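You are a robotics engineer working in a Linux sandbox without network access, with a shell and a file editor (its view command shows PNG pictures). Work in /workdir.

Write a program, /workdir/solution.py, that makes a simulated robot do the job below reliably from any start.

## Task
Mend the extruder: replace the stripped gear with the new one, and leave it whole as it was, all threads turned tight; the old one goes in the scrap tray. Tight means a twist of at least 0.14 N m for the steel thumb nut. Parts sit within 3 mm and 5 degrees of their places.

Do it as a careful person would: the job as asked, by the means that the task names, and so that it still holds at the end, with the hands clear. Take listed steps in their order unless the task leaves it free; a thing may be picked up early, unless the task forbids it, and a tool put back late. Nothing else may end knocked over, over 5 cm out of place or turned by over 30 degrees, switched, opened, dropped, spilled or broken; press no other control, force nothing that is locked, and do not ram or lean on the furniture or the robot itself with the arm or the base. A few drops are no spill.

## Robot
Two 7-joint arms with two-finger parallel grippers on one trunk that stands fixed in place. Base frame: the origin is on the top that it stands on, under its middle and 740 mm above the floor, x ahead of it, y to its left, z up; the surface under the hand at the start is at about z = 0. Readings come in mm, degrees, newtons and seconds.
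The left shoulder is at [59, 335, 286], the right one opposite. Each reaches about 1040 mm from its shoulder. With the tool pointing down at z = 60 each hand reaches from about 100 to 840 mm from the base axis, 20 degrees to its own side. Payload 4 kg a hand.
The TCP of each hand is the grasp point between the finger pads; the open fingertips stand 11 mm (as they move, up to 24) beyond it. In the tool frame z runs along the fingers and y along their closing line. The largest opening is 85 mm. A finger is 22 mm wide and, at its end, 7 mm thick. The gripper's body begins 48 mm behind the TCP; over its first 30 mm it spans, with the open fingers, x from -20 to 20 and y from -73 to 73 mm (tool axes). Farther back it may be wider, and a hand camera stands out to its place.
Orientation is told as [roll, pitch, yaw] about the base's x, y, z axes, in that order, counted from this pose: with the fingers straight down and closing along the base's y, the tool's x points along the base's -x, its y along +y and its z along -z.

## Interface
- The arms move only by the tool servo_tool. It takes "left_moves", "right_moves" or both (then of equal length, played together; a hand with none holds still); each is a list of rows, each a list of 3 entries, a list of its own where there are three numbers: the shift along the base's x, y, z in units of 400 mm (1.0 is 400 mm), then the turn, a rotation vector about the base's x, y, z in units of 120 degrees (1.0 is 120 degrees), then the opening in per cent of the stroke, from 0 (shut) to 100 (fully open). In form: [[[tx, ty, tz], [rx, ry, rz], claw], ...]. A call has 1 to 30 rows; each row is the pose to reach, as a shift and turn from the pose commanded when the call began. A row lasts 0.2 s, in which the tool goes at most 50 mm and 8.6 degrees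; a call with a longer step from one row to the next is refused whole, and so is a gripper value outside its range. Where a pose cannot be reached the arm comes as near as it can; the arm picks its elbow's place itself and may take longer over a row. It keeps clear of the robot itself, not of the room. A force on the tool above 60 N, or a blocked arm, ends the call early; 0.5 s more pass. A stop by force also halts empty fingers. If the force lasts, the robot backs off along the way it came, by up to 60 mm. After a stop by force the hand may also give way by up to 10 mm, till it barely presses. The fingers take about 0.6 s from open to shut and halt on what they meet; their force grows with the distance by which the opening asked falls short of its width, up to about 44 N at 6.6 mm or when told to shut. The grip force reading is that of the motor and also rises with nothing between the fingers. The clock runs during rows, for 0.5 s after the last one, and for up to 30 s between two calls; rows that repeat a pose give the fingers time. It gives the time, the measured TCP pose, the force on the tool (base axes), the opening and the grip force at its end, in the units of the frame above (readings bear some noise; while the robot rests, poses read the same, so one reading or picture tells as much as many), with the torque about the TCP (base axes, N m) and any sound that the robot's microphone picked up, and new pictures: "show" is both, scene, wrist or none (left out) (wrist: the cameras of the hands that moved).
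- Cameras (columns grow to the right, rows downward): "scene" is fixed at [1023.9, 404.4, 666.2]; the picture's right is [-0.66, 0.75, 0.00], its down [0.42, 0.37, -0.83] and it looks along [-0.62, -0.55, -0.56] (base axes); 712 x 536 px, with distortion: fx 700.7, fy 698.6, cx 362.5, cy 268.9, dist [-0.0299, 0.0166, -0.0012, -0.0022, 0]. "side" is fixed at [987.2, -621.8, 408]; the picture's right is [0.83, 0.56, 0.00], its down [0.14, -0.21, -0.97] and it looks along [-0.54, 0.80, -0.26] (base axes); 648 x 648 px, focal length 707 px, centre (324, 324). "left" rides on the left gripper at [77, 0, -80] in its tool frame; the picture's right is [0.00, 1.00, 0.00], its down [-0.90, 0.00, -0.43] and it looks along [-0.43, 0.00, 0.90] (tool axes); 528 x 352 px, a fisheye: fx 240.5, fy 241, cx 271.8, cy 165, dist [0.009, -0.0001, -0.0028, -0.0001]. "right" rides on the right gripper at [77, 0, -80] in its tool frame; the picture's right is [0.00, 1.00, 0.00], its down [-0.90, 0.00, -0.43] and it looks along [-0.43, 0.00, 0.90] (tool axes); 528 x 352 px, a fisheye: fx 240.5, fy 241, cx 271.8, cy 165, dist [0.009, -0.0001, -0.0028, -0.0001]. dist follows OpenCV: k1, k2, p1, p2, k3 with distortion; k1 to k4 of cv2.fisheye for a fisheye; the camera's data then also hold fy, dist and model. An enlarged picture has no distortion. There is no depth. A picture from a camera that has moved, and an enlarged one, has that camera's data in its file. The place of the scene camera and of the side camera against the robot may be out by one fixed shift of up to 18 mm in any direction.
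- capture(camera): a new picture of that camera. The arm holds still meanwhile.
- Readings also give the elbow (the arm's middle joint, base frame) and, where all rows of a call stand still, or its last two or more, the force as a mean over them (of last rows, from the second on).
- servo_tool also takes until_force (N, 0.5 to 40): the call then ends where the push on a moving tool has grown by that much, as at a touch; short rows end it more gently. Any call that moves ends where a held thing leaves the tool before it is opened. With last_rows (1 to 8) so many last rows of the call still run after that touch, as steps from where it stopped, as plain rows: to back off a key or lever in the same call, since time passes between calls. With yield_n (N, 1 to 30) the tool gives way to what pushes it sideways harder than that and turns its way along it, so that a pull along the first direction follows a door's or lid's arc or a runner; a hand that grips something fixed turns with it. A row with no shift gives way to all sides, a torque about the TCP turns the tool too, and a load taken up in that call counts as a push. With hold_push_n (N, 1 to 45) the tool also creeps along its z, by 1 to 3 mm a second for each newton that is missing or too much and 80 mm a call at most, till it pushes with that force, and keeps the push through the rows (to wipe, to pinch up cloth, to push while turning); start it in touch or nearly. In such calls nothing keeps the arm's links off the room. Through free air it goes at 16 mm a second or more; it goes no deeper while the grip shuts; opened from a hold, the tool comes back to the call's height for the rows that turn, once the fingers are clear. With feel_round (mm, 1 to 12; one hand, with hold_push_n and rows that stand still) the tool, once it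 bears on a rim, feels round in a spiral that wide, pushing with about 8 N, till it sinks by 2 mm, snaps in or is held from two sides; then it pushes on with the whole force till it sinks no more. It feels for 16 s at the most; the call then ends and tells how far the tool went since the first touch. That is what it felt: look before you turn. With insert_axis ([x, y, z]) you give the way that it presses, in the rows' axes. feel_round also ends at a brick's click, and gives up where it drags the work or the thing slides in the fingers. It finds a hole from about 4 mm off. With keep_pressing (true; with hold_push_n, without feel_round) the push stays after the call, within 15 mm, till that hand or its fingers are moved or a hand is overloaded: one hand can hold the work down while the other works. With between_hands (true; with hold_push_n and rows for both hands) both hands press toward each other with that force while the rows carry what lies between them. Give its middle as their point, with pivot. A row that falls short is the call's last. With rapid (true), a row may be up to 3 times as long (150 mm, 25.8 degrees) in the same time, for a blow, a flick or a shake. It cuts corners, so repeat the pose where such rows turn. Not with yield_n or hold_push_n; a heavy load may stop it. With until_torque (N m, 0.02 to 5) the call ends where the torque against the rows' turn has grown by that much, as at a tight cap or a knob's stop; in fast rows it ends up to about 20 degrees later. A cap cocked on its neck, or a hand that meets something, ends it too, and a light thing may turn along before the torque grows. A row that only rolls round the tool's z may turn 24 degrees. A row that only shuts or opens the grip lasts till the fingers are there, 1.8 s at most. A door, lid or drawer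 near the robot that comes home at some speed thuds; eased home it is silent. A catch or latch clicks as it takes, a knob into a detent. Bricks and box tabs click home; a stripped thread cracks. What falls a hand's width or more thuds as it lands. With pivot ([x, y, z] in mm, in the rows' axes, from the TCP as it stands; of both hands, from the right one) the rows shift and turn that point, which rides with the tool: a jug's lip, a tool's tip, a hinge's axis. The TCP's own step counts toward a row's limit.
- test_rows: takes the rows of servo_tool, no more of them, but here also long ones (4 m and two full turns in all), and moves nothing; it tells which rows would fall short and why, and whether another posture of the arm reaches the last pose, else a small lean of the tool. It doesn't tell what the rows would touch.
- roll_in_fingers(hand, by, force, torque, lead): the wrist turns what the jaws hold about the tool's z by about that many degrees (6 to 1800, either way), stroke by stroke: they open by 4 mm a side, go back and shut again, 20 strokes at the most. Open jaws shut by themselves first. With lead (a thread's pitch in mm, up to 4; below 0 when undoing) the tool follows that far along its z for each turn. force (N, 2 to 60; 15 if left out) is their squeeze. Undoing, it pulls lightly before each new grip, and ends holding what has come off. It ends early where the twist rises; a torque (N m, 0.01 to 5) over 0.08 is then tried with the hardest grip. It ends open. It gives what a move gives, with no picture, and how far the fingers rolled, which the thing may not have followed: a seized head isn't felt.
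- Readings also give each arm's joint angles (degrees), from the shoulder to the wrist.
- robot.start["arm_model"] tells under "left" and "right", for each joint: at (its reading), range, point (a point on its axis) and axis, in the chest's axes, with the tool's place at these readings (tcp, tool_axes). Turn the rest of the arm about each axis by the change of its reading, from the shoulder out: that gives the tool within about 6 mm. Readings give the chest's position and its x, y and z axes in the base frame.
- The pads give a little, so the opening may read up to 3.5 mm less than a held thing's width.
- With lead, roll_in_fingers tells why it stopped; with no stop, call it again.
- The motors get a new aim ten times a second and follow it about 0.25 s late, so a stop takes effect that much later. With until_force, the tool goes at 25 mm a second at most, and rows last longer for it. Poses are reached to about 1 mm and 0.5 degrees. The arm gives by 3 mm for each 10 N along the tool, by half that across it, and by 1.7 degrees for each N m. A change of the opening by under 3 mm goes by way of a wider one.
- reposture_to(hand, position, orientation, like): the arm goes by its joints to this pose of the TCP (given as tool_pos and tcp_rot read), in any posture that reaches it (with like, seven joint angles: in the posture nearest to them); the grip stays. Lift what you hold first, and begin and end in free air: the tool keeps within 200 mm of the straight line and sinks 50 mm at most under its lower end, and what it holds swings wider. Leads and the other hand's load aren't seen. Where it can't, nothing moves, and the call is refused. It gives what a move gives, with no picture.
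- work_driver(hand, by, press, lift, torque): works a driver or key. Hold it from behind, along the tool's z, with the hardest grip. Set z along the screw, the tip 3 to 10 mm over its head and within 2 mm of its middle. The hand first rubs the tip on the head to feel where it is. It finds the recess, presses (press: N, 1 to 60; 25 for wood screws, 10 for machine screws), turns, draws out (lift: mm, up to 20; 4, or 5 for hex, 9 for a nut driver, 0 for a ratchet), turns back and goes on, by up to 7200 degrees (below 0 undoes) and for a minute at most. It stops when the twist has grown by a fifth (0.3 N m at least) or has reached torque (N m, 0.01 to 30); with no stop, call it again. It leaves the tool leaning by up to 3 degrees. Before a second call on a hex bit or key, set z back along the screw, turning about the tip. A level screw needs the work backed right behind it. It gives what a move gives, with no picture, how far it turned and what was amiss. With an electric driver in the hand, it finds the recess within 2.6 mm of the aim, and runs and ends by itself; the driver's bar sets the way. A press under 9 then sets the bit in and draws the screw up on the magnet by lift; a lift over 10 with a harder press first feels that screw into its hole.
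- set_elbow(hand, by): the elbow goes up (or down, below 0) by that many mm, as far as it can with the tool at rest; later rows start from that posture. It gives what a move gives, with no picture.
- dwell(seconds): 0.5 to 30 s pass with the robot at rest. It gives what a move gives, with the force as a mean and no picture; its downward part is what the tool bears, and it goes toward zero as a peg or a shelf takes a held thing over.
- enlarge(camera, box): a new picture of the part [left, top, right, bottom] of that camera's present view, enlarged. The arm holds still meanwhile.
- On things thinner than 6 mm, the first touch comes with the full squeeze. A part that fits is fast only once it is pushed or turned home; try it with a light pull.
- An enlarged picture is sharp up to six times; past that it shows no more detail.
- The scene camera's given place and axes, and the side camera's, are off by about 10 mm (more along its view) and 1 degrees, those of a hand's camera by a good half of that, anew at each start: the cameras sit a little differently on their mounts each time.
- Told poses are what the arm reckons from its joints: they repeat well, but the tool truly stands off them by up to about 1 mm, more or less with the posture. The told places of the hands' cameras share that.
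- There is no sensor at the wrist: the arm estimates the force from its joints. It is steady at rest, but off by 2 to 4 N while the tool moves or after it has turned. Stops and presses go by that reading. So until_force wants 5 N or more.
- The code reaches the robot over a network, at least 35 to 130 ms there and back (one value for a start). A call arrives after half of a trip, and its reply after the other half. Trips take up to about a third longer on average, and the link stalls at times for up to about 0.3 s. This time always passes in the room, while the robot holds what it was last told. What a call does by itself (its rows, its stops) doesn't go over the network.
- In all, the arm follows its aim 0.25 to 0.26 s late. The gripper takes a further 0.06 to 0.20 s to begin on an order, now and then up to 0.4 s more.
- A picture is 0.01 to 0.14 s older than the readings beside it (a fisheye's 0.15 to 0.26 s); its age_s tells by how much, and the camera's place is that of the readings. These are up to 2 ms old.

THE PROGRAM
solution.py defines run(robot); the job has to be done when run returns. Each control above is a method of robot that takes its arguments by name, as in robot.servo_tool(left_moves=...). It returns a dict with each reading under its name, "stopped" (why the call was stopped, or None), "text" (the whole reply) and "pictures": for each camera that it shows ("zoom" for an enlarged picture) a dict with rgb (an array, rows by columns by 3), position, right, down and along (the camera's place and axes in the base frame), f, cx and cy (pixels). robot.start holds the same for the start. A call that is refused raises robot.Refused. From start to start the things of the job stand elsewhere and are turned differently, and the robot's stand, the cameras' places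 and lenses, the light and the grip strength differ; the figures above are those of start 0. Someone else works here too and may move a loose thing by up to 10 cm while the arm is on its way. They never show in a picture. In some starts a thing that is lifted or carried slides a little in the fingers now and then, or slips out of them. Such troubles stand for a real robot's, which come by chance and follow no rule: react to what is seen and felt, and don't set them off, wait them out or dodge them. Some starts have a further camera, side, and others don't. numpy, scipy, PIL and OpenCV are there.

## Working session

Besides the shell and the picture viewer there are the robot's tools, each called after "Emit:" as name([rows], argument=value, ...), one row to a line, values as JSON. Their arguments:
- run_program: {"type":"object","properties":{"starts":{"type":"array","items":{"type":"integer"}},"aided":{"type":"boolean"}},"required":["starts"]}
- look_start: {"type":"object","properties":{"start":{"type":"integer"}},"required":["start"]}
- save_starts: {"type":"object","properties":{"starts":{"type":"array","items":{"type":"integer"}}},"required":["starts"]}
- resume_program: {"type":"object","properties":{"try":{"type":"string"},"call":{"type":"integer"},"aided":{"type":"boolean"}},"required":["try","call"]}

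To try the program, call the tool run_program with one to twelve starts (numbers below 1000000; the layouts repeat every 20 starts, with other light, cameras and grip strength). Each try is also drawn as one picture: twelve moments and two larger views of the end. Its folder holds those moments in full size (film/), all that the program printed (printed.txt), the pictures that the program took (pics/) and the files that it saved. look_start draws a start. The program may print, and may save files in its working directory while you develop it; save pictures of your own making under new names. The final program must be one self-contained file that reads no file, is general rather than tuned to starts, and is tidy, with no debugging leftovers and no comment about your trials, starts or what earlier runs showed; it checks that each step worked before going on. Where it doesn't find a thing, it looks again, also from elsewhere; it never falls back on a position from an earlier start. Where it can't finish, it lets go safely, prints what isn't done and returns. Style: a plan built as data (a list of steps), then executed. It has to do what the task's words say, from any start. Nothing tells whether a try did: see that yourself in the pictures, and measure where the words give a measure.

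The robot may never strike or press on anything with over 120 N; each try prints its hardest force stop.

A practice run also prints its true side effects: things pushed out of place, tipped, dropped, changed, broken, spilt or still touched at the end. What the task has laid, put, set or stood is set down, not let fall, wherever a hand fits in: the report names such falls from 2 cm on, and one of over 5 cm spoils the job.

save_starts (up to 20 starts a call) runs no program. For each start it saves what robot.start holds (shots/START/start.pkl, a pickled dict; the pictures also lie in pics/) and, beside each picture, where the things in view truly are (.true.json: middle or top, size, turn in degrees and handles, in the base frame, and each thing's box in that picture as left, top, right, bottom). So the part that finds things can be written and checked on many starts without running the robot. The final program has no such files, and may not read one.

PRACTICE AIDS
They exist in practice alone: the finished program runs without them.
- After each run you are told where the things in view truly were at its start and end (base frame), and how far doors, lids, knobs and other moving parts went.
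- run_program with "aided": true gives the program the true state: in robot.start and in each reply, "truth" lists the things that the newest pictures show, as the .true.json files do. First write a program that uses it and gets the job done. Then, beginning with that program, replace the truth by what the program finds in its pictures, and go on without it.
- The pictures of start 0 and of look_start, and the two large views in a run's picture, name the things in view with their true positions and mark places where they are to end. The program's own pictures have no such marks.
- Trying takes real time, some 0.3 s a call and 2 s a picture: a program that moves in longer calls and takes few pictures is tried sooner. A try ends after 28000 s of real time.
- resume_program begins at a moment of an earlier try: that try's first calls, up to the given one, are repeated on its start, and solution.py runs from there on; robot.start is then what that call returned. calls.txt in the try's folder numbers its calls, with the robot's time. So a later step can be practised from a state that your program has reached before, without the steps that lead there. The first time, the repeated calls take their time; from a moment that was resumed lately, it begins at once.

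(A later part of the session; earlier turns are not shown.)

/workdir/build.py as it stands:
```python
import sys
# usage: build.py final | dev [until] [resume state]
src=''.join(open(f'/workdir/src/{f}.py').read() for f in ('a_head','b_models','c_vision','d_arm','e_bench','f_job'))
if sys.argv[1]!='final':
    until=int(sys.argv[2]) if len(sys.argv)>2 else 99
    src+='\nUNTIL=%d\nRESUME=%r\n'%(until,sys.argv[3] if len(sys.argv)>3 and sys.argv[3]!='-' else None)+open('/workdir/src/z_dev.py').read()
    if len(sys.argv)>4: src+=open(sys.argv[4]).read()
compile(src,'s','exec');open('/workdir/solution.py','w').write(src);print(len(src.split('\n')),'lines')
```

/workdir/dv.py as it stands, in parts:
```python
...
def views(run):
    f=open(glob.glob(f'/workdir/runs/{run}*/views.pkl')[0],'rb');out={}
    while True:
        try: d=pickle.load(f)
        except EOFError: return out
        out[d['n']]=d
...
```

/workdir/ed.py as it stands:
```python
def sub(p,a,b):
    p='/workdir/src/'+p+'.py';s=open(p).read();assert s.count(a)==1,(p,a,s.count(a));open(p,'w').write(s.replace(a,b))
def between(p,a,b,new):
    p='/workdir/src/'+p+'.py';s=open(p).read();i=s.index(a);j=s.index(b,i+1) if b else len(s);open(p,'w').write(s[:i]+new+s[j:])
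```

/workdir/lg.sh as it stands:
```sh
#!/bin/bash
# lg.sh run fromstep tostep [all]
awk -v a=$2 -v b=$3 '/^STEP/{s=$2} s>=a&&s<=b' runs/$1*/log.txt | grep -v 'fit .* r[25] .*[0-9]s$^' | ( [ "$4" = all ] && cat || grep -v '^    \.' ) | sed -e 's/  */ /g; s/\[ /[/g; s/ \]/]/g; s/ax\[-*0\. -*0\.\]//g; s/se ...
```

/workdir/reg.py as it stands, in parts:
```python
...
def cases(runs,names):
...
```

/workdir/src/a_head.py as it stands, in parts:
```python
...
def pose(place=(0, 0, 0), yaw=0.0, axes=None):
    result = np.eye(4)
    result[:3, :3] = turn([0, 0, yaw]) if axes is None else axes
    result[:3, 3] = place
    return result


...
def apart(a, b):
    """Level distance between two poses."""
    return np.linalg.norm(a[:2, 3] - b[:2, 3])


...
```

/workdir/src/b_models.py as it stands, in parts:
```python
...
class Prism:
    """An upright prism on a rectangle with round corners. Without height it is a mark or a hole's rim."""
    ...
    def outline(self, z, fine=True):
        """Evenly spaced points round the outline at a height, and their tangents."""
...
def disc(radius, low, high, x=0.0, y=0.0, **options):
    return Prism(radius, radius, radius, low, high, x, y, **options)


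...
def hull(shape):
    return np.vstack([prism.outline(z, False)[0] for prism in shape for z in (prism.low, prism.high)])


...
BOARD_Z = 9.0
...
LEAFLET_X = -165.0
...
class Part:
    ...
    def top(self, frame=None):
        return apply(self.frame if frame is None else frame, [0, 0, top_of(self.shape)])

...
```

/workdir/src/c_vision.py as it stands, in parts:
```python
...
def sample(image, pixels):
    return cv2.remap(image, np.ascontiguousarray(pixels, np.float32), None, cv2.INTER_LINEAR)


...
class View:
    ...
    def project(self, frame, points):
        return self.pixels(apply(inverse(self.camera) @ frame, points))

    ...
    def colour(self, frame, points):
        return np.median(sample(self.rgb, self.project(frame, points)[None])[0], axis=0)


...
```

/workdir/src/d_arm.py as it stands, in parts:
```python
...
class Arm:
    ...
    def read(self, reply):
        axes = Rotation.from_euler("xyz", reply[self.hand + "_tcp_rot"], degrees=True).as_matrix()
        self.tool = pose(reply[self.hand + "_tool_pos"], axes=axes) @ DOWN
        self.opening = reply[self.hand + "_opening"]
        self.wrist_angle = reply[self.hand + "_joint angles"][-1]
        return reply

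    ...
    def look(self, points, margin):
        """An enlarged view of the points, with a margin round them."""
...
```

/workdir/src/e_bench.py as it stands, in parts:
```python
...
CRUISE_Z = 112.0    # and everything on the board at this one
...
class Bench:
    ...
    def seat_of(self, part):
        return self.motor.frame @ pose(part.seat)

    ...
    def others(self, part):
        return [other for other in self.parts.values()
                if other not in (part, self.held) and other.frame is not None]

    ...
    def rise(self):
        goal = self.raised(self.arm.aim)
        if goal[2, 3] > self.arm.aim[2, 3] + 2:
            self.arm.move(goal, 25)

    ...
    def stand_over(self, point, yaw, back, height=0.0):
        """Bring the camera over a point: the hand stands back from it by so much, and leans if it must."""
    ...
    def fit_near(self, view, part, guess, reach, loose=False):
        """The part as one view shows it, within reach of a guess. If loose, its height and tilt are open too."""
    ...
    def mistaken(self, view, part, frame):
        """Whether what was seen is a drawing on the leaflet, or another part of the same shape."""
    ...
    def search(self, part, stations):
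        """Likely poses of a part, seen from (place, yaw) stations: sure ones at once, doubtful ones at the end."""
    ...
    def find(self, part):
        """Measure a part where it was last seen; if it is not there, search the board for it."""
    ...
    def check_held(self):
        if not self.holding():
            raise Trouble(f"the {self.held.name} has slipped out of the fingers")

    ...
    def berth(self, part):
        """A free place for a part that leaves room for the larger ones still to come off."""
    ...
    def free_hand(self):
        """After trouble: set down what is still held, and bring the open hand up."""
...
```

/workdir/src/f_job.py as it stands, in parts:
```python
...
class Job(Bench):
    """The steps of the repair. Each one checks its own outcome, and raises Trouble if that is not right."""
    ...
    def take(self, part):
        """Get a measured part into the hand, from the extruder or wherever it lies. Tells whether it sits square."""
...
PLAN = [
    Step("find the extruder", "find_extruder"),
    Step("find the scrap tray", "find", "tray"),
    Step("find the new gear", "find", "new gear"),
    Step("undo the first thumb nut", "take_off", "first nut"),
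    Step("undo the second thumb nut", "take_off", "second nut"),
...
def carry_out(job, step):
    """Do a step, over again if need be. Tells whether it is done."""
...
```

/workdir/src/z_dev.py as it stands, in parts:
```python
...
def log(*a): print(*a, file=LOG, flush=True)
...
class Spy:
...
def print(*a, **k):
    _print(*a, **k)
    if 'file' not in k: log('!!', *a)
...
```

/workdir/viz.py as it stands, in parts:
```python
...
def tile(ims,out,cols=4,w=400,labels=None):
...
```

```bash
cd /workdir && W=170 ./lg.sh 015_start1 1 1 | head -34; grep -h 'fit .* tray r10' runs/01[45]*/log.txt | grep -o 's0\.[0-9]*' | sort | uniq -c | tr '\n' ' '; echo; W=200 ./lg.sh 015_start5 10 10 | grep -v ' r[5] '| sed -n 9,34p
```

```text
STEP 1 find the scrap tray call 31 t 39.5 cpu 6
 fit 34 tray r5 [606.77 -69.57 9.] y142.1  s0.22 0.1s
 fit 34 tray r5 [693.8 -111.51 9.] y0.2  s0.35 0.1s
 fit 34 tray r5 [596.83 -45.14 9.] y179.6  s0.52 0.1s
 fit 34 tray r5 [683.68 -67.58 9.] y90.2  s0.41 0.1s
 fit 34 tray r5 [572.28 -49.77 9.] y169.5  s0.00 0.1s
 fit 34 tray r5 [693.92 -139.01 9.] y0.3  s0.36 0.1s
 fit 34 tray r5 [596.83 -45.26 9.] y-0.3  s0.53 0.1s
 fit 34 tray r5 [683.57 -53.64 9.] y90.4  s0.38 0.1s
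 fit 35 tray r8 [595.46 -45.01 9.12] y-0.2  s0.45 0.4s
 fit 36 tray r8 [596.13 -43.94 9.36] y176.7  s0.43 0.4s
 fit 39 tray r5 [605.55 -53.94 9.] y0.2  s0.31 0.1s
 fit 39 tray r5 [605.46 -26.15 9.] y-179.8  s0.37 0.1s
 fit 39 tray r5 [605.49 -35.56 9.] y0.2  s0.33 0.1s
 fit 39 tray r5 [605.54 -49.97 9.] y-179.8  s0.29 0.1s
 fit 39 tray r5 [514.14 79.17 9.] y178.2  s0.60 0.1s
 fit 39 tray r5 [514.2 78.41 9.] y1.1  s0.60 0.1s
 fit 39 tray r5 [585.5 -48.5 9.] y1.0  s0.41 0.1s
 fit 39 tray r5 [501.45 68.56 9.] y90.0  s0.60 0.1s
 fit 40 tray r8 [514.3 78.34 9.8] y0.6  s0.61 0.5s
 fit 42 tray r10 [515.04 85.22 9.37] y0.8  s0.57 0.5s
 MEASURE tray True [515.02 84.92 9.] y0.5  [([515.0, 115.0, 20.0], 90.0, 0, [9.0, 31.0])]
STEP 1 find the scrap tray call 30 t 39.4 cpu 7
 fit 33 tray r5 [559.81 -94.66 9.] y173.0  s0.00 0.1s
 fit 33 tray r5 [619.43 -94.25 9.] y179.0  s0.12 0.2s
 fit 33 tray r5 [639.34 -96.17 9.] y175.1  s0.04 0.1s
 fit 33 tray r5 [596.06 -94. 9.] y178.8  s0.49 0.1s
 fit 33 tray r5 [618.31 -94.67 9.] y4.4  s0.09 0.1s
 fit 33 tray r5 [595.26 -93.34 9.] y-3.0  s0.47 0.1s
 fit 33 tray r5 [683.15 -115.11 9.] y92.2  s0.27 0.1s
 fit 33 tray r5 [681.28 -80.1 9.] y93.0  s0.25 0.1s
 fit 34 tray r8 [592.92 -94.11 8.66] y-179.8  s0.42 0.3s
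 fit 35 tray r8 [595.6 -92.87 9.96] y-3.2  s0.35 0.3s
 fit 38 tray r5 [604.66 -104.27 9.] y0.1  s0.30 0.1s
      1 s0.53       1 s0.55       5 s0.56       4 s0.57       1 s0.66       1 s0.69       1 s0.72       3 s0.73       1 s0.74       2 s0.75       3 s0.76       3 s0.77       1 s0.78       2 s0.79       1 s0.80       3 s0.82       8 s0.83       4 s0.84       5 s0.85       3 s0.86       2 s0.87       4 s0.88       2 s0.89       3 s0.91       3 s0.92       6 s0.93       6 s0.94       2 s0.95 
 fit 240 cover r2 [551.12 -121.32 9.] y-0.1  s0.84 0.1s
 PICK cover True [-0.06 0.15 -24.84] y90.0 ax[0.1 0.1] [([551.0, -121.0, 14.0], 90.0, 0, [9.0, 18.0])]
 steady 244 cover [-0.06 0.15 -24.84] y90.0 ax[0.1 0.1] free [540.45 -1.16 102.36] y-0.1 ax[-0. 0.2] s0.94 now [540.6 -1.39 101.76] y0.0  [([540.0, -1.0, 107.0], 90.0, 0, [102.0, 111.0])]
 FEEL short -0.34
 fit 251 cover r7 [541. -0.37 77.] y-0.2  s0.90 0.1s
 fit 254 cover r7 [539.27 0.13 77.] y0.0  s0.87 0.1s
!! put the cover back: the cover is -1.7 mm above its seat
 fit 257 housing r10 [540.69 0.71 54.86] y179.8  s0.52 0.4s
 MEASURE housing True [540.69 0.69 55.] y179.8  [([541.0, -1.0, 66.0], 90.0, 0, [55.0, 77.0])]
 POSTS cover [540.69 0.69 77.] y179.8  seat [540.69 0.69 77.] y179.8  last [553.71 -36.76 0.] y179.8  s0.48
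 fit 260 cover r10 [541.21 -0.39 77.16] y-0.1  s0.93 0.2s
 MEASURE cover True [541.22 -0.38 77.] y-0.1  [([541.0, 0.0, 82.0], 90.0, 0, [77.0, 86.0])]
 fit 263 cover r3 [541.06 -0.4 77.] y-0.1  s0.93 0.1s
 FEEL short -0.21
 fit 266 cover r2 [541.14 -0.26 77.] y-0.1  s0.91 0.1s
 PICK cover True [-0.35 0.15 -24.43] y90.0 ax[0.2 0.] [([541.0, 0.0, 82.0], 90.0, 0, [77.0, 86.0])]
 FEEL short -0.04
 fit 276 housing r10 [540.68 -0.4 55.32] y-0.2  s0.95 0.2s
 MEASURE housing True [540.68 -0.39 55.] y-0.2  [([541.0, -1.0, 66.0], 90.0, 0, [55.0, 77.0])]
 POSTS cover [540.72 -0.57 77.] y0.0  seat [540.68 -0.39 77.] y-0.2  last [526.65 38.51 0.] y-0.2  s0.71
 fit 279 cover r10 [460.79 100.56 9.57] y-0.1  s0.96 0.2s
 MEASURE cover True [460.8 100.57 9.] y-0.1  [([461.0, 101.0, 14.0], 90.0, 0, [9.0, 18.0])]
 fit 282 cover r3 [461.08 100.85 9.] y-0.1  s0.96 0.2s
 FEEL short 0.10
 fit 285 cover r2 [461.63 100.79 9.] y-0.1  s0.90 0.1s
 PICK cover True [-0.29 0.15 -24.7] y90.0 ax[0.2 0.] [([461.0, 101.0, 14.0], 90.0, 0, [9.0, 18.0])]
```

```bash
cd /workdir && sed -i 's#runs/$1\*/log#runs/$1/log#' lg.sh && sed -i 's#{run}\*/#{run}/#' dv.py reg.py && cat > t13.py <<'E'
from dv import *
import re
ims=[];lab=[]
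for f in sorted(glob.glob('runs/01[45]*/log.txt')):
    run=f.split('/')[1];W=views(run)
    n=int(re.search(r'fit (\d+) tray r10',open(f).read())[1])
    ims.append(cv2.imdecode(W[n]['jpg'],1));lab.append(run[3:]+' %d'%n)
W=views('015_start1')
for n in (34,39,40): ims.append(cv2.imdecode(W[n]['jpg'],1));lab.append(str(n))
viz.tile(ims,'pics/a.png',5,280,lab)
E
python t13.py;  W=200 ./lg.sh 015_start5 10 10 all| grep -A22 'the held thing' | head -30
```

```text
 . 287 t519.6 [519.5 26.3 136.7] [0.2 -0.1 -90.2] F [0.8 -2. -0.9] Tz -0.35 op 0.0 27.4 j7 48.2 ('d', [79.3, -101.5, 0.0], 0) stopped in row 5 : the held thing left the tool; 
!! put the cover back: a move was cut short (stopped in row 5 : the held thing left the tool; 
 . 288 t521.1 [538. -52.1 135.1] [0.1 0. -89.9] F [-1.6 1.1 1.1] Tz -0.13 op 0.0 27.3 j7 55.7 ('d', [21.2, -81.7, -2.5], 0) 
 fit 289 housing r10 [540.84 -0.69 55.18] y-0.2  s0.96 0.2s
 MEASURE housing True [540.85 -0.69 55.] y-0.2  [([541.0, -1.0, 66.0], 90.0, 0, [55.0, 77.0])]
 POSTS cover [540.87 -0.72 77.] y0.0  seat [540.85 -0.69 77.] y-0.2  last [526.82 38.38 0.] y-0.2  s0.71
 . 291 t522.8 [518. -26.8 134.5] [-0.1 0.1 -89.8] F [-1.1 1.1 1.1] Tz -0.14 op 0.0 27.5 j7 52.5 ('d', [-19.9, 25.6, -0.4], 0) 
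 fit 292 cover r10 [530.66 30.69 8.36] y3.5  s0.14 0.3s
 MEASURE cover False [519.74 26.55 9.] y-0.2  [([494.0, 51.0, 16.0], 82.0, 174, [9.0, 23.0])]
 . 293 t524.6 [518.8 -7.2 209.5] [-0.1 0.1 -89.8] F [-0.1 0.4 1.1] Tz -0.21 op 0.0 27.3 j7 51.5 ('d', [0.7, 19.3, 74.7], 0) 
 fit 294 cover r5 [493.17 51.17 9.] y171.7  s0.37 0.1s
 fit 294 cover r5 [645.48 -10.64 9.] y122.1  s0.34 0.1s
 fit 294 cover r5 [639.81 -47.17 9.] y29.3  s0.33 0.1s
 fit 294 cover r5 [491.42 37.66 9.] y-2.2  s0.21 0.1s
 fit 294 cover r5 [639.66 0.41 9.] y120.6  s0.38 0.1s
 fit 294 cover r5 [535.44 0.15 9.] y5.0  s0.00 0.0s
 fit 294 cover r5 [491.42 39.06 9.] y171.8  s0.26 0.1s
 fit 294 cover r5 [640.62 0.91 9.] y116.7  s0.36 0.1s
 fit 295 cover r8 [642.09 -0.89 4.76] y118.9  s0.30 0.4s
 fit 296 cover r8 [493.7 51.15 12.19] y171.7  s0.34 0.3s
 . 297 t529.6 [519.3 -7.2 209.7] [-0.3 0. 109.6] F [0.5 0.6 -0.4] Tz -0.04 op 0.0 27.5 j7 -73.6 ('d', [0.0, -0.0, 0.0], -160) 
 . 298 t531.0 [506.5 60.4 208.6] [-0.2 0. 110.] F [-2.2 0.4 0.4] Tz 0.09 op 0.0 27.3 j7 -82.9 ('d', [-11.6, 67.4, -0.2], 0) 
 fit 299 cover r5 [500.95 50.85 9.] y2.6  s0.17 0.1s
 fit 299 cover r5 [493.41 50.75 9.] y171.6  s0.33 0.1s
```

View /workdir/pics/a.png

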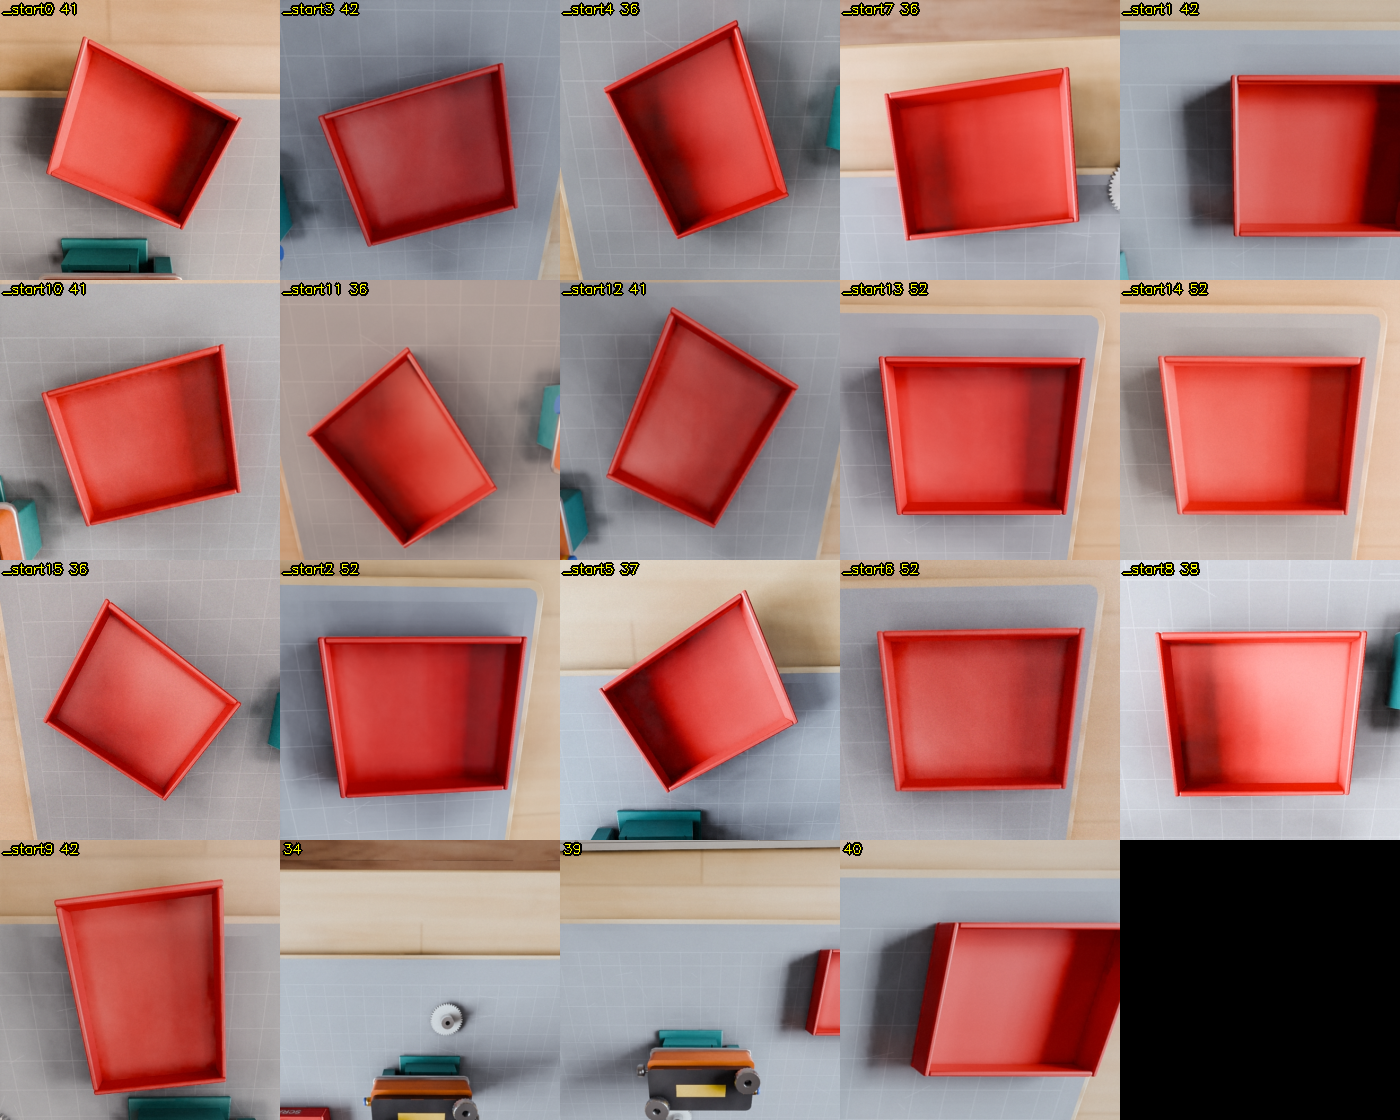

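```bash
cd /workdir && for r in 013_start3 015_start2 015_start9 015_start12 015_start5; do echo == $r; W=150 ./lg.sh $r 0 20 all | grep -B4 -A12 -m1 'the held thing' | grep -E '^ \. |PICK' | head -5 | sed -e 's/\] \[[^]]*\] F.*op/] op/'; W=260 ./lg.sh $r 0 20 | grep -A12 -m1 'the held thing' | grep MEASURE | head -2; done; grep -h SLID runs/01[345]*/log.txt | cut -c1-300; for f in runs/015*/log.txt; do echo $f $(grep -E 'FEEL|^STEP' $f | awk '/^STEP/{s=$2} /FEEL/{if($3>1.0||$3<-1.5)printf " "s":"$3}'); done
```

```text
== 013_start3
 . 140 t307 [540.6 49. 136.7] op 41.9 33.8 j7 82.0 ('d', [0.0, 0.0, 13.0], 0) 
 . 142 t310 [539.9 -111.9 136.6] op 41.9 33.8 j7 105.0 ('d', [-0.6, -160.4, -0.2], 0) 
 . 143 t312 [539.4 -111.6 66.7] opped in row 6 : the held
 . 144 t314 [539.7 -111.7 134.8] op 0.0 27.3 j7 105.5 ('d', [0.0, 0.0, 67.6], 0) 
 . 145 t315 [539. -166.2 134.2] op 0.0 27.3 j7 111.9 ('d', [0.1, -54.6, -0.4], 0) 
 MEASURE cover True [540.32 -110.83 9.] y0.3  [([540.0, -111.0, 14.0], 90.0, 0, [9.0, 18.0])]
 MEASURE cover True [540.14 -111.61 9.] y0.1  [([540.0, -111.0, 14.0], 90.0, 0, [9.0, 18.0])]
== 015_start2
 . 228 t467.7 [681.5 -30.3 34.4] op 52.0 34.7 j7 64.2 ('d', [0.0, 0.0, 0.0], 0) 
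 PICK housing True [0.27 0.09 -25.36] y90.3 ax[0.1 0.1] [([682.0, -32.0, 20.0], 90.0, 0, [9.0, 31.0])]
 . 230 t470.3 [681.8 -29.9 137.7] opped in row 7 : the held
 . 231 t471.9 [590.5 -5.2 134.5] op 0.0 19.1 j7 58.5 ('d', [-91.1, 24.9, -3.5], 1) 
 . 234 t474.4 [681.9 -85.4 134.2] op 0.0 19.6 j7 68.4 ('d', [91.4, -80.0, -0.1], 0) 
 MEASURE motor True [590.82 49.96 0.] y0.1  [([591.0, 50.0, 53.0], 90.0, 0, [13.0, 93.0])]
 MEASURE housing True [681.55 -30.76 9.] y-0.4  [([681.0, -32.0, 20.0], 90.0, 0, [9.0, 31.0])]
== 015_start9
 . 321 t654.7 [579.8 100.1 34.3] op 21.6 39.2 j7 55.9 ('d', [0.0, 0.0, 0.0], 0) 
 PICK first nut True [0.09 0.13 -25.49] y89.4 ax[-0.5 -0.] [([580.0, 100.0, 16.0], 129.0, 1, [9.0, 22.0]), ([527.0, 39.0, 92.0], 83.0, 0, [86.0, 99.0]
 . 323 t657.3 [579.5 100. 137.5] opped in row 7 : the held 
 . 324 t659.0 [542.2 -54.9 134.4] op 0.0 29.5 j7 65.8 ('d', [-37.4, -155.0, -3.3], 0) 
 . 327 t661.0 [579.4 45.5 134.3] op 0.0 29.8 j7 58.9 ('d', [37.5, 100.1, -0.1], 0) 
 MEASURE cover True [542.26 -0.54 77.] y-0.9  [([541.0, -1.0, 81.0], 90.0, 0, [77.0, 86.0])]
 MEASURE first nut False [579.63 100.13 9.] y-0.6  [([580.0, 115.0, 16.0], 134.0, 0, [9.0, 22.0]), ([527.0, 39.0, 92.0], 83.0, 0, [86.0, 99.0])]
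== 015_start12
 PICK new gear True [0.35 0.06 -30.85] y7.2 ax[0.1 -0.2] [([654.0, -77.0, 18.0], 78.0, 0, [9.0, 28.0])]
 . 189 t384.6 [653.9 -76.7 143.] op 12.8 44.0 j7 152.9 ('d', [0.0, 0.0, 103.0], 0) 
 . 190 t386.3 [653.8 -76.5 142.6] op 0.0 20.1 j7 89.1 ('d', [-0.0, 0.0, 0.0], -90) ['heard: thud']
 . 191 t387.3 [619.7 -50.6 142.9] opped in row 3 : the he
 . 192 t388.7 [592.5 -108.6 134.6] op 0.0 34.8 j7 97.2 ('d', [-29.0, -53.8, -8.7], 0) 
 MEASURE motor True [590.65 -49.84 -0.] y-0.0  [([590.0, -50.0, 53.0], 90.0, 0, [13.0, 93.0])]
 MEASURE new gear False [619.76 -50.68 9.] y-82.6  [([655.0, -78.0, 18.0], -18.0, 0, [9.0, 28.0])]
== 015_start5
 PICK cover True [-0.29 0.15 -24.7] y90.0 ax[0.2 0.] [([461.0, 101.0, 14.0], 90.0, 0, [9.0, 18.0])]
 . 286 t518.2 [461.6 100.5 136.4] op 42.1 33.9 j7 38.8 ('d', [0.0, 0.0, 103.7], 0) 
 . 287 t519.6 [519.5 26.3 136.7] opped in row 5 : the h
 . 288 t521.1 [538. -52.1 135.1] op 0.0 27.3 j7 55.7 ('d', [21.2, -81.7, -2.5], 0) 
 . 291 t522.8 [518. -26.8 134.5] op 0.0 27.5 j7 52.5 ('d', [-19.9, 25.6, -0.4], 0) 
 MEASURE housing True [540.85 -0.69 55.] y-0.2  [([541.0, -1.0, 66.0], 90.0, 0, [55.0, 77.0])]
 MEASURE cover False [519.74 26.55 9.] y-0.2  [([494.0, 51.0, 16.0], 82.0, 174, [9.0, 23.0])]
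  SLID 76 first nut [  1.6    0.08 -26.8 ] y90.0 ax[-1.1 -0.1]  free [554.94 -38.03 110.15] y129.7 ax[-0.7 -0.7] s0.84 now [554.82 -38.21 110.3 ] y129.8 ax[-0.7 -0.8]  [([554.0, -39.0, 118.0], 126.0, 0, [112.0, 125.0]), ([526.0, 38.0, 92.0], 90.0, 0, [86.0, 99.0])]
  SLID 340 first nut [  1.45   0.3  -24.14] y90.0 ax[-1.2  0. ]  free [503.66 -89.37 102.43] y-0.1 ax[0.  1.3] s0.79 now [503.74 -89.05 102.16] y-0.1 ax[-0.1  1.2]  [([504.0, -88.0, 109.0], 116.0, 2, [102.0, 116.0]), ([477.0, -11.0, 92.0], 69.0, 0, [86.0, 99.0])]
  SLID 285 cover [ -0.11   0.07 -27.05] y90.1 ax[0.4 0. ]  free [590.36  50.21  99.02] y0.2 ax[ 0.1 -0.4] s0.95 now [590.52  50.41  98.85] y0.2 ax[ 0.1 -0.4]  [([590.0, 50.0, 104.0], 90.0, 0, [99.0, 108.0])]
  SLID 322 first nut [  1.16   0.32 -24.39] y89.8 ax[-0.6 -0.1]  free [554.79 -40.37 102.45] y-1.2 ax[0.1 0.6] s0.78 now [554.92 -40.32 102.31] y-1.2 ax[0.1 0.5]  [([554.0, -39.0, 110.0], 134.0, 0, [103.0, 116.0]), ([527.0, 39.0, 92.0], 84.0, 0, [86.0, 99.0])]
runs/015_start1/log.txt 7:17.60 7:17.87 7:17.92 7:17.90 7:17.77
runs/015_start10/log.txt
runs/015_start11/log.txt
runs/015_start12/log.txt
runs/015_start13/log.txt
runs/015_start14/log.txt
runs/015_start15/log.txt 11:2.00
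runs/015_start2/log.txt 4:1.32
runs/015_start5/log.txt 4:-1.74
runs/015_start6/log.txt
runs/015_start8/log.txt 3:-1.76
runs/015_start9/log.txt
```

```bash
cd /workdir
cat > x2.py <<'E'

def drop_data(job, spy, part, rng, tag):
    arm = job.arm
    job.rise()
    here = arm.aim
    seat = job.seat_of(part)
    over = apart(here, seat) < 10
    end = job.berth(part) if over else seat
    goal = pose([*end[:2, 3], here[2, 3]], axes=here[:3, :3])
    shift = goal[:3, 3] - here[:3, 3]; count = int(np.linalg.norm(shift) / 40) + 1
    k = rng.integers(0, count) if over else rng.integers(max(count - 3, 0), count)
    rows = [[(shift * min(i + 1, count) / count / 400).tolist(), [0, 0, 0], 0 if i < k else (part.width + 14) / .85] for i in range(count + 4)]
    arm.read(spy.servo_tool(right_moves=rows)); arm.aim = arm.tool; arm.claw = part.width + 14
    job.held = None
    spy.dwell(seconds=2.0)
    place = np.r_[(here[:3, 3] + shift * min(k + 1.5, count) / count)[:2], BOARD_Z]
    key = {'old gear': 'stripped', 'first nut': 'nut', 'second nut': 'nut', 'housing': 'gear housing'}.get(part.name, part.name)
    def truth():
        ts = [t for t in spy.truth if key in t['name'] and 'tilt' in t]
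        if 'nut' in key:
            other = job.parts['first nut' if part.name == 'second nut' else 'second nut']
            if len(ts) == 2: return max(ts, key=lambda t: np.linalg.norm(t['centre'] - other.top()))
            ts = [t for t in ts if np.linalg.norm(t['centre'] - other.top()) > 15]
        return ts[0] if ts else None
    job.stand_over(place, -90, 35, 200); wide = [arm.look(place + hull([disc(125, 0, 0)]), 0).n]
    t = truth()
    if t is None:
        spy.capture(camera='scene'); t = truth()
    if t is None:
        log('DROP', tag, part.name, 'lost'); part.frame = pose([900, 0, 0]); return False
    log('DROP', tag, part.name, 'out' if over else 'in', k, count, 'rel', np.array(t['centre']) - job.motor.frame[:3, 3], 'tilt', t['tilt'], t['foot_top_z'])
    c = np.array(t['centre'])
    if t['tilt'] < 2 and t['foot_top_z'][0] < 10:
        part.frame = pose([*c[:2], t['foot_top_z'][0]], t['yaw'] - 90); return True
    ball = c + hull([disc(max(p.half_y for p in part.body), -5, 5)])
    zoom = [arm.look(ball, 12).n]
    job.stand_over(place, -250, 35, 200); wide.append(arm.look(place + hull([disc(125, 0, 0)]), 0).n); zoom.append(arm.look(ball, 12).n)
    close = []
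    job.cruise_z = max(CRUISE_Z, t['foot_top_z'][1] + 15)
    for yaw in (-270, -180, -90, 0):
        job.stand_over(c, yaw, 35, 110); close.append(arm.look(ball, 10).n)
    t2 = truth() or t
    pickle.dump(dict(name=part.name, place=place, truth=t2, first=t, wide=wide, zoom=zoom, close=close), open('drops.pkl', 'ab'))
    part.frame = pose([*c[:2], t['foot_top_z'][0]], t['yaw'] - 90)
    if t['foot_top_z'][1] > 60: raise StopIteration
    return False

def run(robot):
    global JOB
    spy = Spy(robot); JOB = job = Job(spy)
    rng = np.random.default_rng(int(abs(robot.start['right_tool_pos'][0]) * 10))
    for step in PLAN[:3]: carry_out(job, step)
    try:
        for name in ('first nut', 'second nut', 'cover', 'housing', 'old gear', 'new gear'):
            part = job.parts[name]
            for i in range(4):
                for attempt in range(2):
                    try:
                        job.find(part); job.take(part); job.rise(); job.check_held(); break
                    except Trouble as e:
                        log('!!', e); job.free_hand()
                if job.held is None or not drop_data(job, spy, part, rng, i): break
    except (StopIteration, Trouble) as e: log('!! end', e)
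E
python - <<'E'
from ed import *
between('c_vision','    def colour(self','\n\n@dataclass\nclass Fit','''    def colours(self, frame, points):
        """Red, green and blue at some points."""
        return sample(self.rgb, self.project(frame, points)[None])[0].T
''')
between('e_bench','    def mistaken','    def measure','''    def mistaken(self, view, part, frame):
        """Whether what was seen is a drawing on the leaflet, has the wrong colour, or is another part."""
        if self.motor.frame is not None and frame[0, 3] < self.motor.frame[0, 3] + LEAFLET_X:
            return True
        if part is self.tray:
            red, green, _ = view.colours(frame, Prism(37, 47, 3, 22, 22).outline(22)[0])
            return np.mean(red > 1.4 * green + 5) < 0.8
        if part.name == "new gear":
            red, _, blue = np.median(view.colours(frame, disc(11.5, 0, 5).outline(5)[0]), axis=1)
            if blue < 0.55 * red:
                return True
        return any(other.shape is part.shape and apart(other.frame, frame) < 8 for other in self.others(part))

''')
E
cat > t14.py <<'E'
from reg import *
runs=[f.split('/')[1] for f in sorted(glob.glob('runs/01[345]*/log.txt'))]
for run,k,r,b,p,v,g,t in cases(runs,['tray']):
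    f=b.fit_near(v,p,g,4,True)
    c=v.colours(f.frame,Prism(37,47,3,22,22).outline(22)[0]);q=(c[0]-5)/(c[1]+1e-3)
    if r==10 and k<60 or np.mean(q>1.4)<.95:print(run,k,r,'%.2f'%f.score,np.percentile(q,[0,10,20,50]),'%.2f'%np.mean(q>1.4))
E
python t14.py; python build.py dev 99 - x2.py
```

```text
013_start0 41 10 0.75 [1.53 1.7  1.81 7.14] 1.00
013_start3 35 8 0.73 [0.94 1.09 2.18 2.4 ] 0.89
013_start3 36 8 0.73 [0.99 1.33 2.15 2.36] 0.89
013_start3 42 10 0.86 [3.5  3.79 4.1  5.07] 1.00
014_start0 41 10 0.69 [1.63 1.72 1.81 3.03] 1.00
014_start3 35 8 0.77 [0.97 1.96 2.15 2.35] 0.91
014_start3 36 8 0.76 [-5000.       1.07     2.14     2.37] 0.89
014_start3 42 10 0.94 [ 3.73  4.25  4.94 20.78] 1.00
014_start4 34 8 0.72 [0.94 1.17 3.58 4.33] 0.87
014_start4 36 10 0.85 [ 3.59  3.72  3.8  29.11] 1.00
014_start7 36 10 0.76 [1.78 2.23 3.52 4.96] 1.00
015_start1 40 8 0.88 [-5000.   -5000.       1.58     2.84] 0.88
015_start1 42 10 0.94 [-5000.   -5000.   -5000.       2.95] 0.72
015_start1 155 10 0.89 [-5000.   -5000.   -5000.       2.08] 0.55
015_start1 167 10 0.89 [-5000.   -5000.   -5000.       2.88] 0.61
015_start1 182 10 0.90 [-5000.  -5000.  -5000.      2.9] 0.60
015_start1 193 10 0.81 [-5000.   -5000.   -5000.       2.83] 0.72
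015_start1 208 10 0.89 [-5000.   -5000.   -5000.       2.77] 0.61
015_start1 219 10 0.89 [-5000.   -5000.   -5000.       2.82] 0.61
015_start1 234 10 0.84 [-5000.   -5000.   -5000.       2.77] 0.75
015_start1 245 10 0.83 [-5000.   -5000.   -5000.       2.86] 0.74
015_start1 260 10 0.83 [-5000.   -5000.   -5000.       2.85] 0.75
015_start1 271 10 0.82 [-5000.   -5000.   -5000.       2.81] 0.75
015_start10 41 10 0.85 [1.82 1.91 2.16 6.97] 1.00
015_start11 34 8 0.79 [1.06 2.03 2.3  2.94] 0.92
015_start11 36 10 0.93 [2.27 2.85 3.06 3.84] 1.00
015_start12 41 10 0.94 [ 3.78  5.37  6.18 30.2 ] 1.00
015_start13 52 10 0.89 [ 1.88  2.02  2.5  17.66] 1.00
015_start14 52 10 0.77 [1.58 1.6  1.71 3.39] 1.00
015_start15 36 10 0.93 [ 3.39  3.95  4.19 18.5 ] 1.00
015_start2 52 10 0.93 [1.68 1.81 2.04 6.29] 1.00
015_start5 37 10 0.78 [1.39 1.48 1.58 2.6 ] 0.99
015_start6 52 10 0.84 [ 2.11  2.23  2.6  11.25] 1.00
015_start8 35 8 0.76 [0.81 1.16 1.7  2.84] 0.87
015_start8 36 8 0.76 [0.8  1.18 1.69 2.49] 0.86
015_start8 38 10 0.91 [1.44 1.5  1.64 5.62] 1.00
015_start9 42 10 0.94 [ 2.34  2.61  2.92 12.25] 1.00
1357 lines
```

```bash
cd /workdir && python - <<'E'
from ed import *
sub('e_bench','''Prism(37, 47, 3, 22, 22).outline(22)[0])
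            return np.mean(red > 1.4 * green + 5) < 0.8''','''Prism(34, 44, 3, 0, 0).outline(18)[0])
            return np.mean(red > 1.25 * green + 5) < 0.8''')
E
python build.py dev 99 - x2.py
```

```text
1357 lines
```

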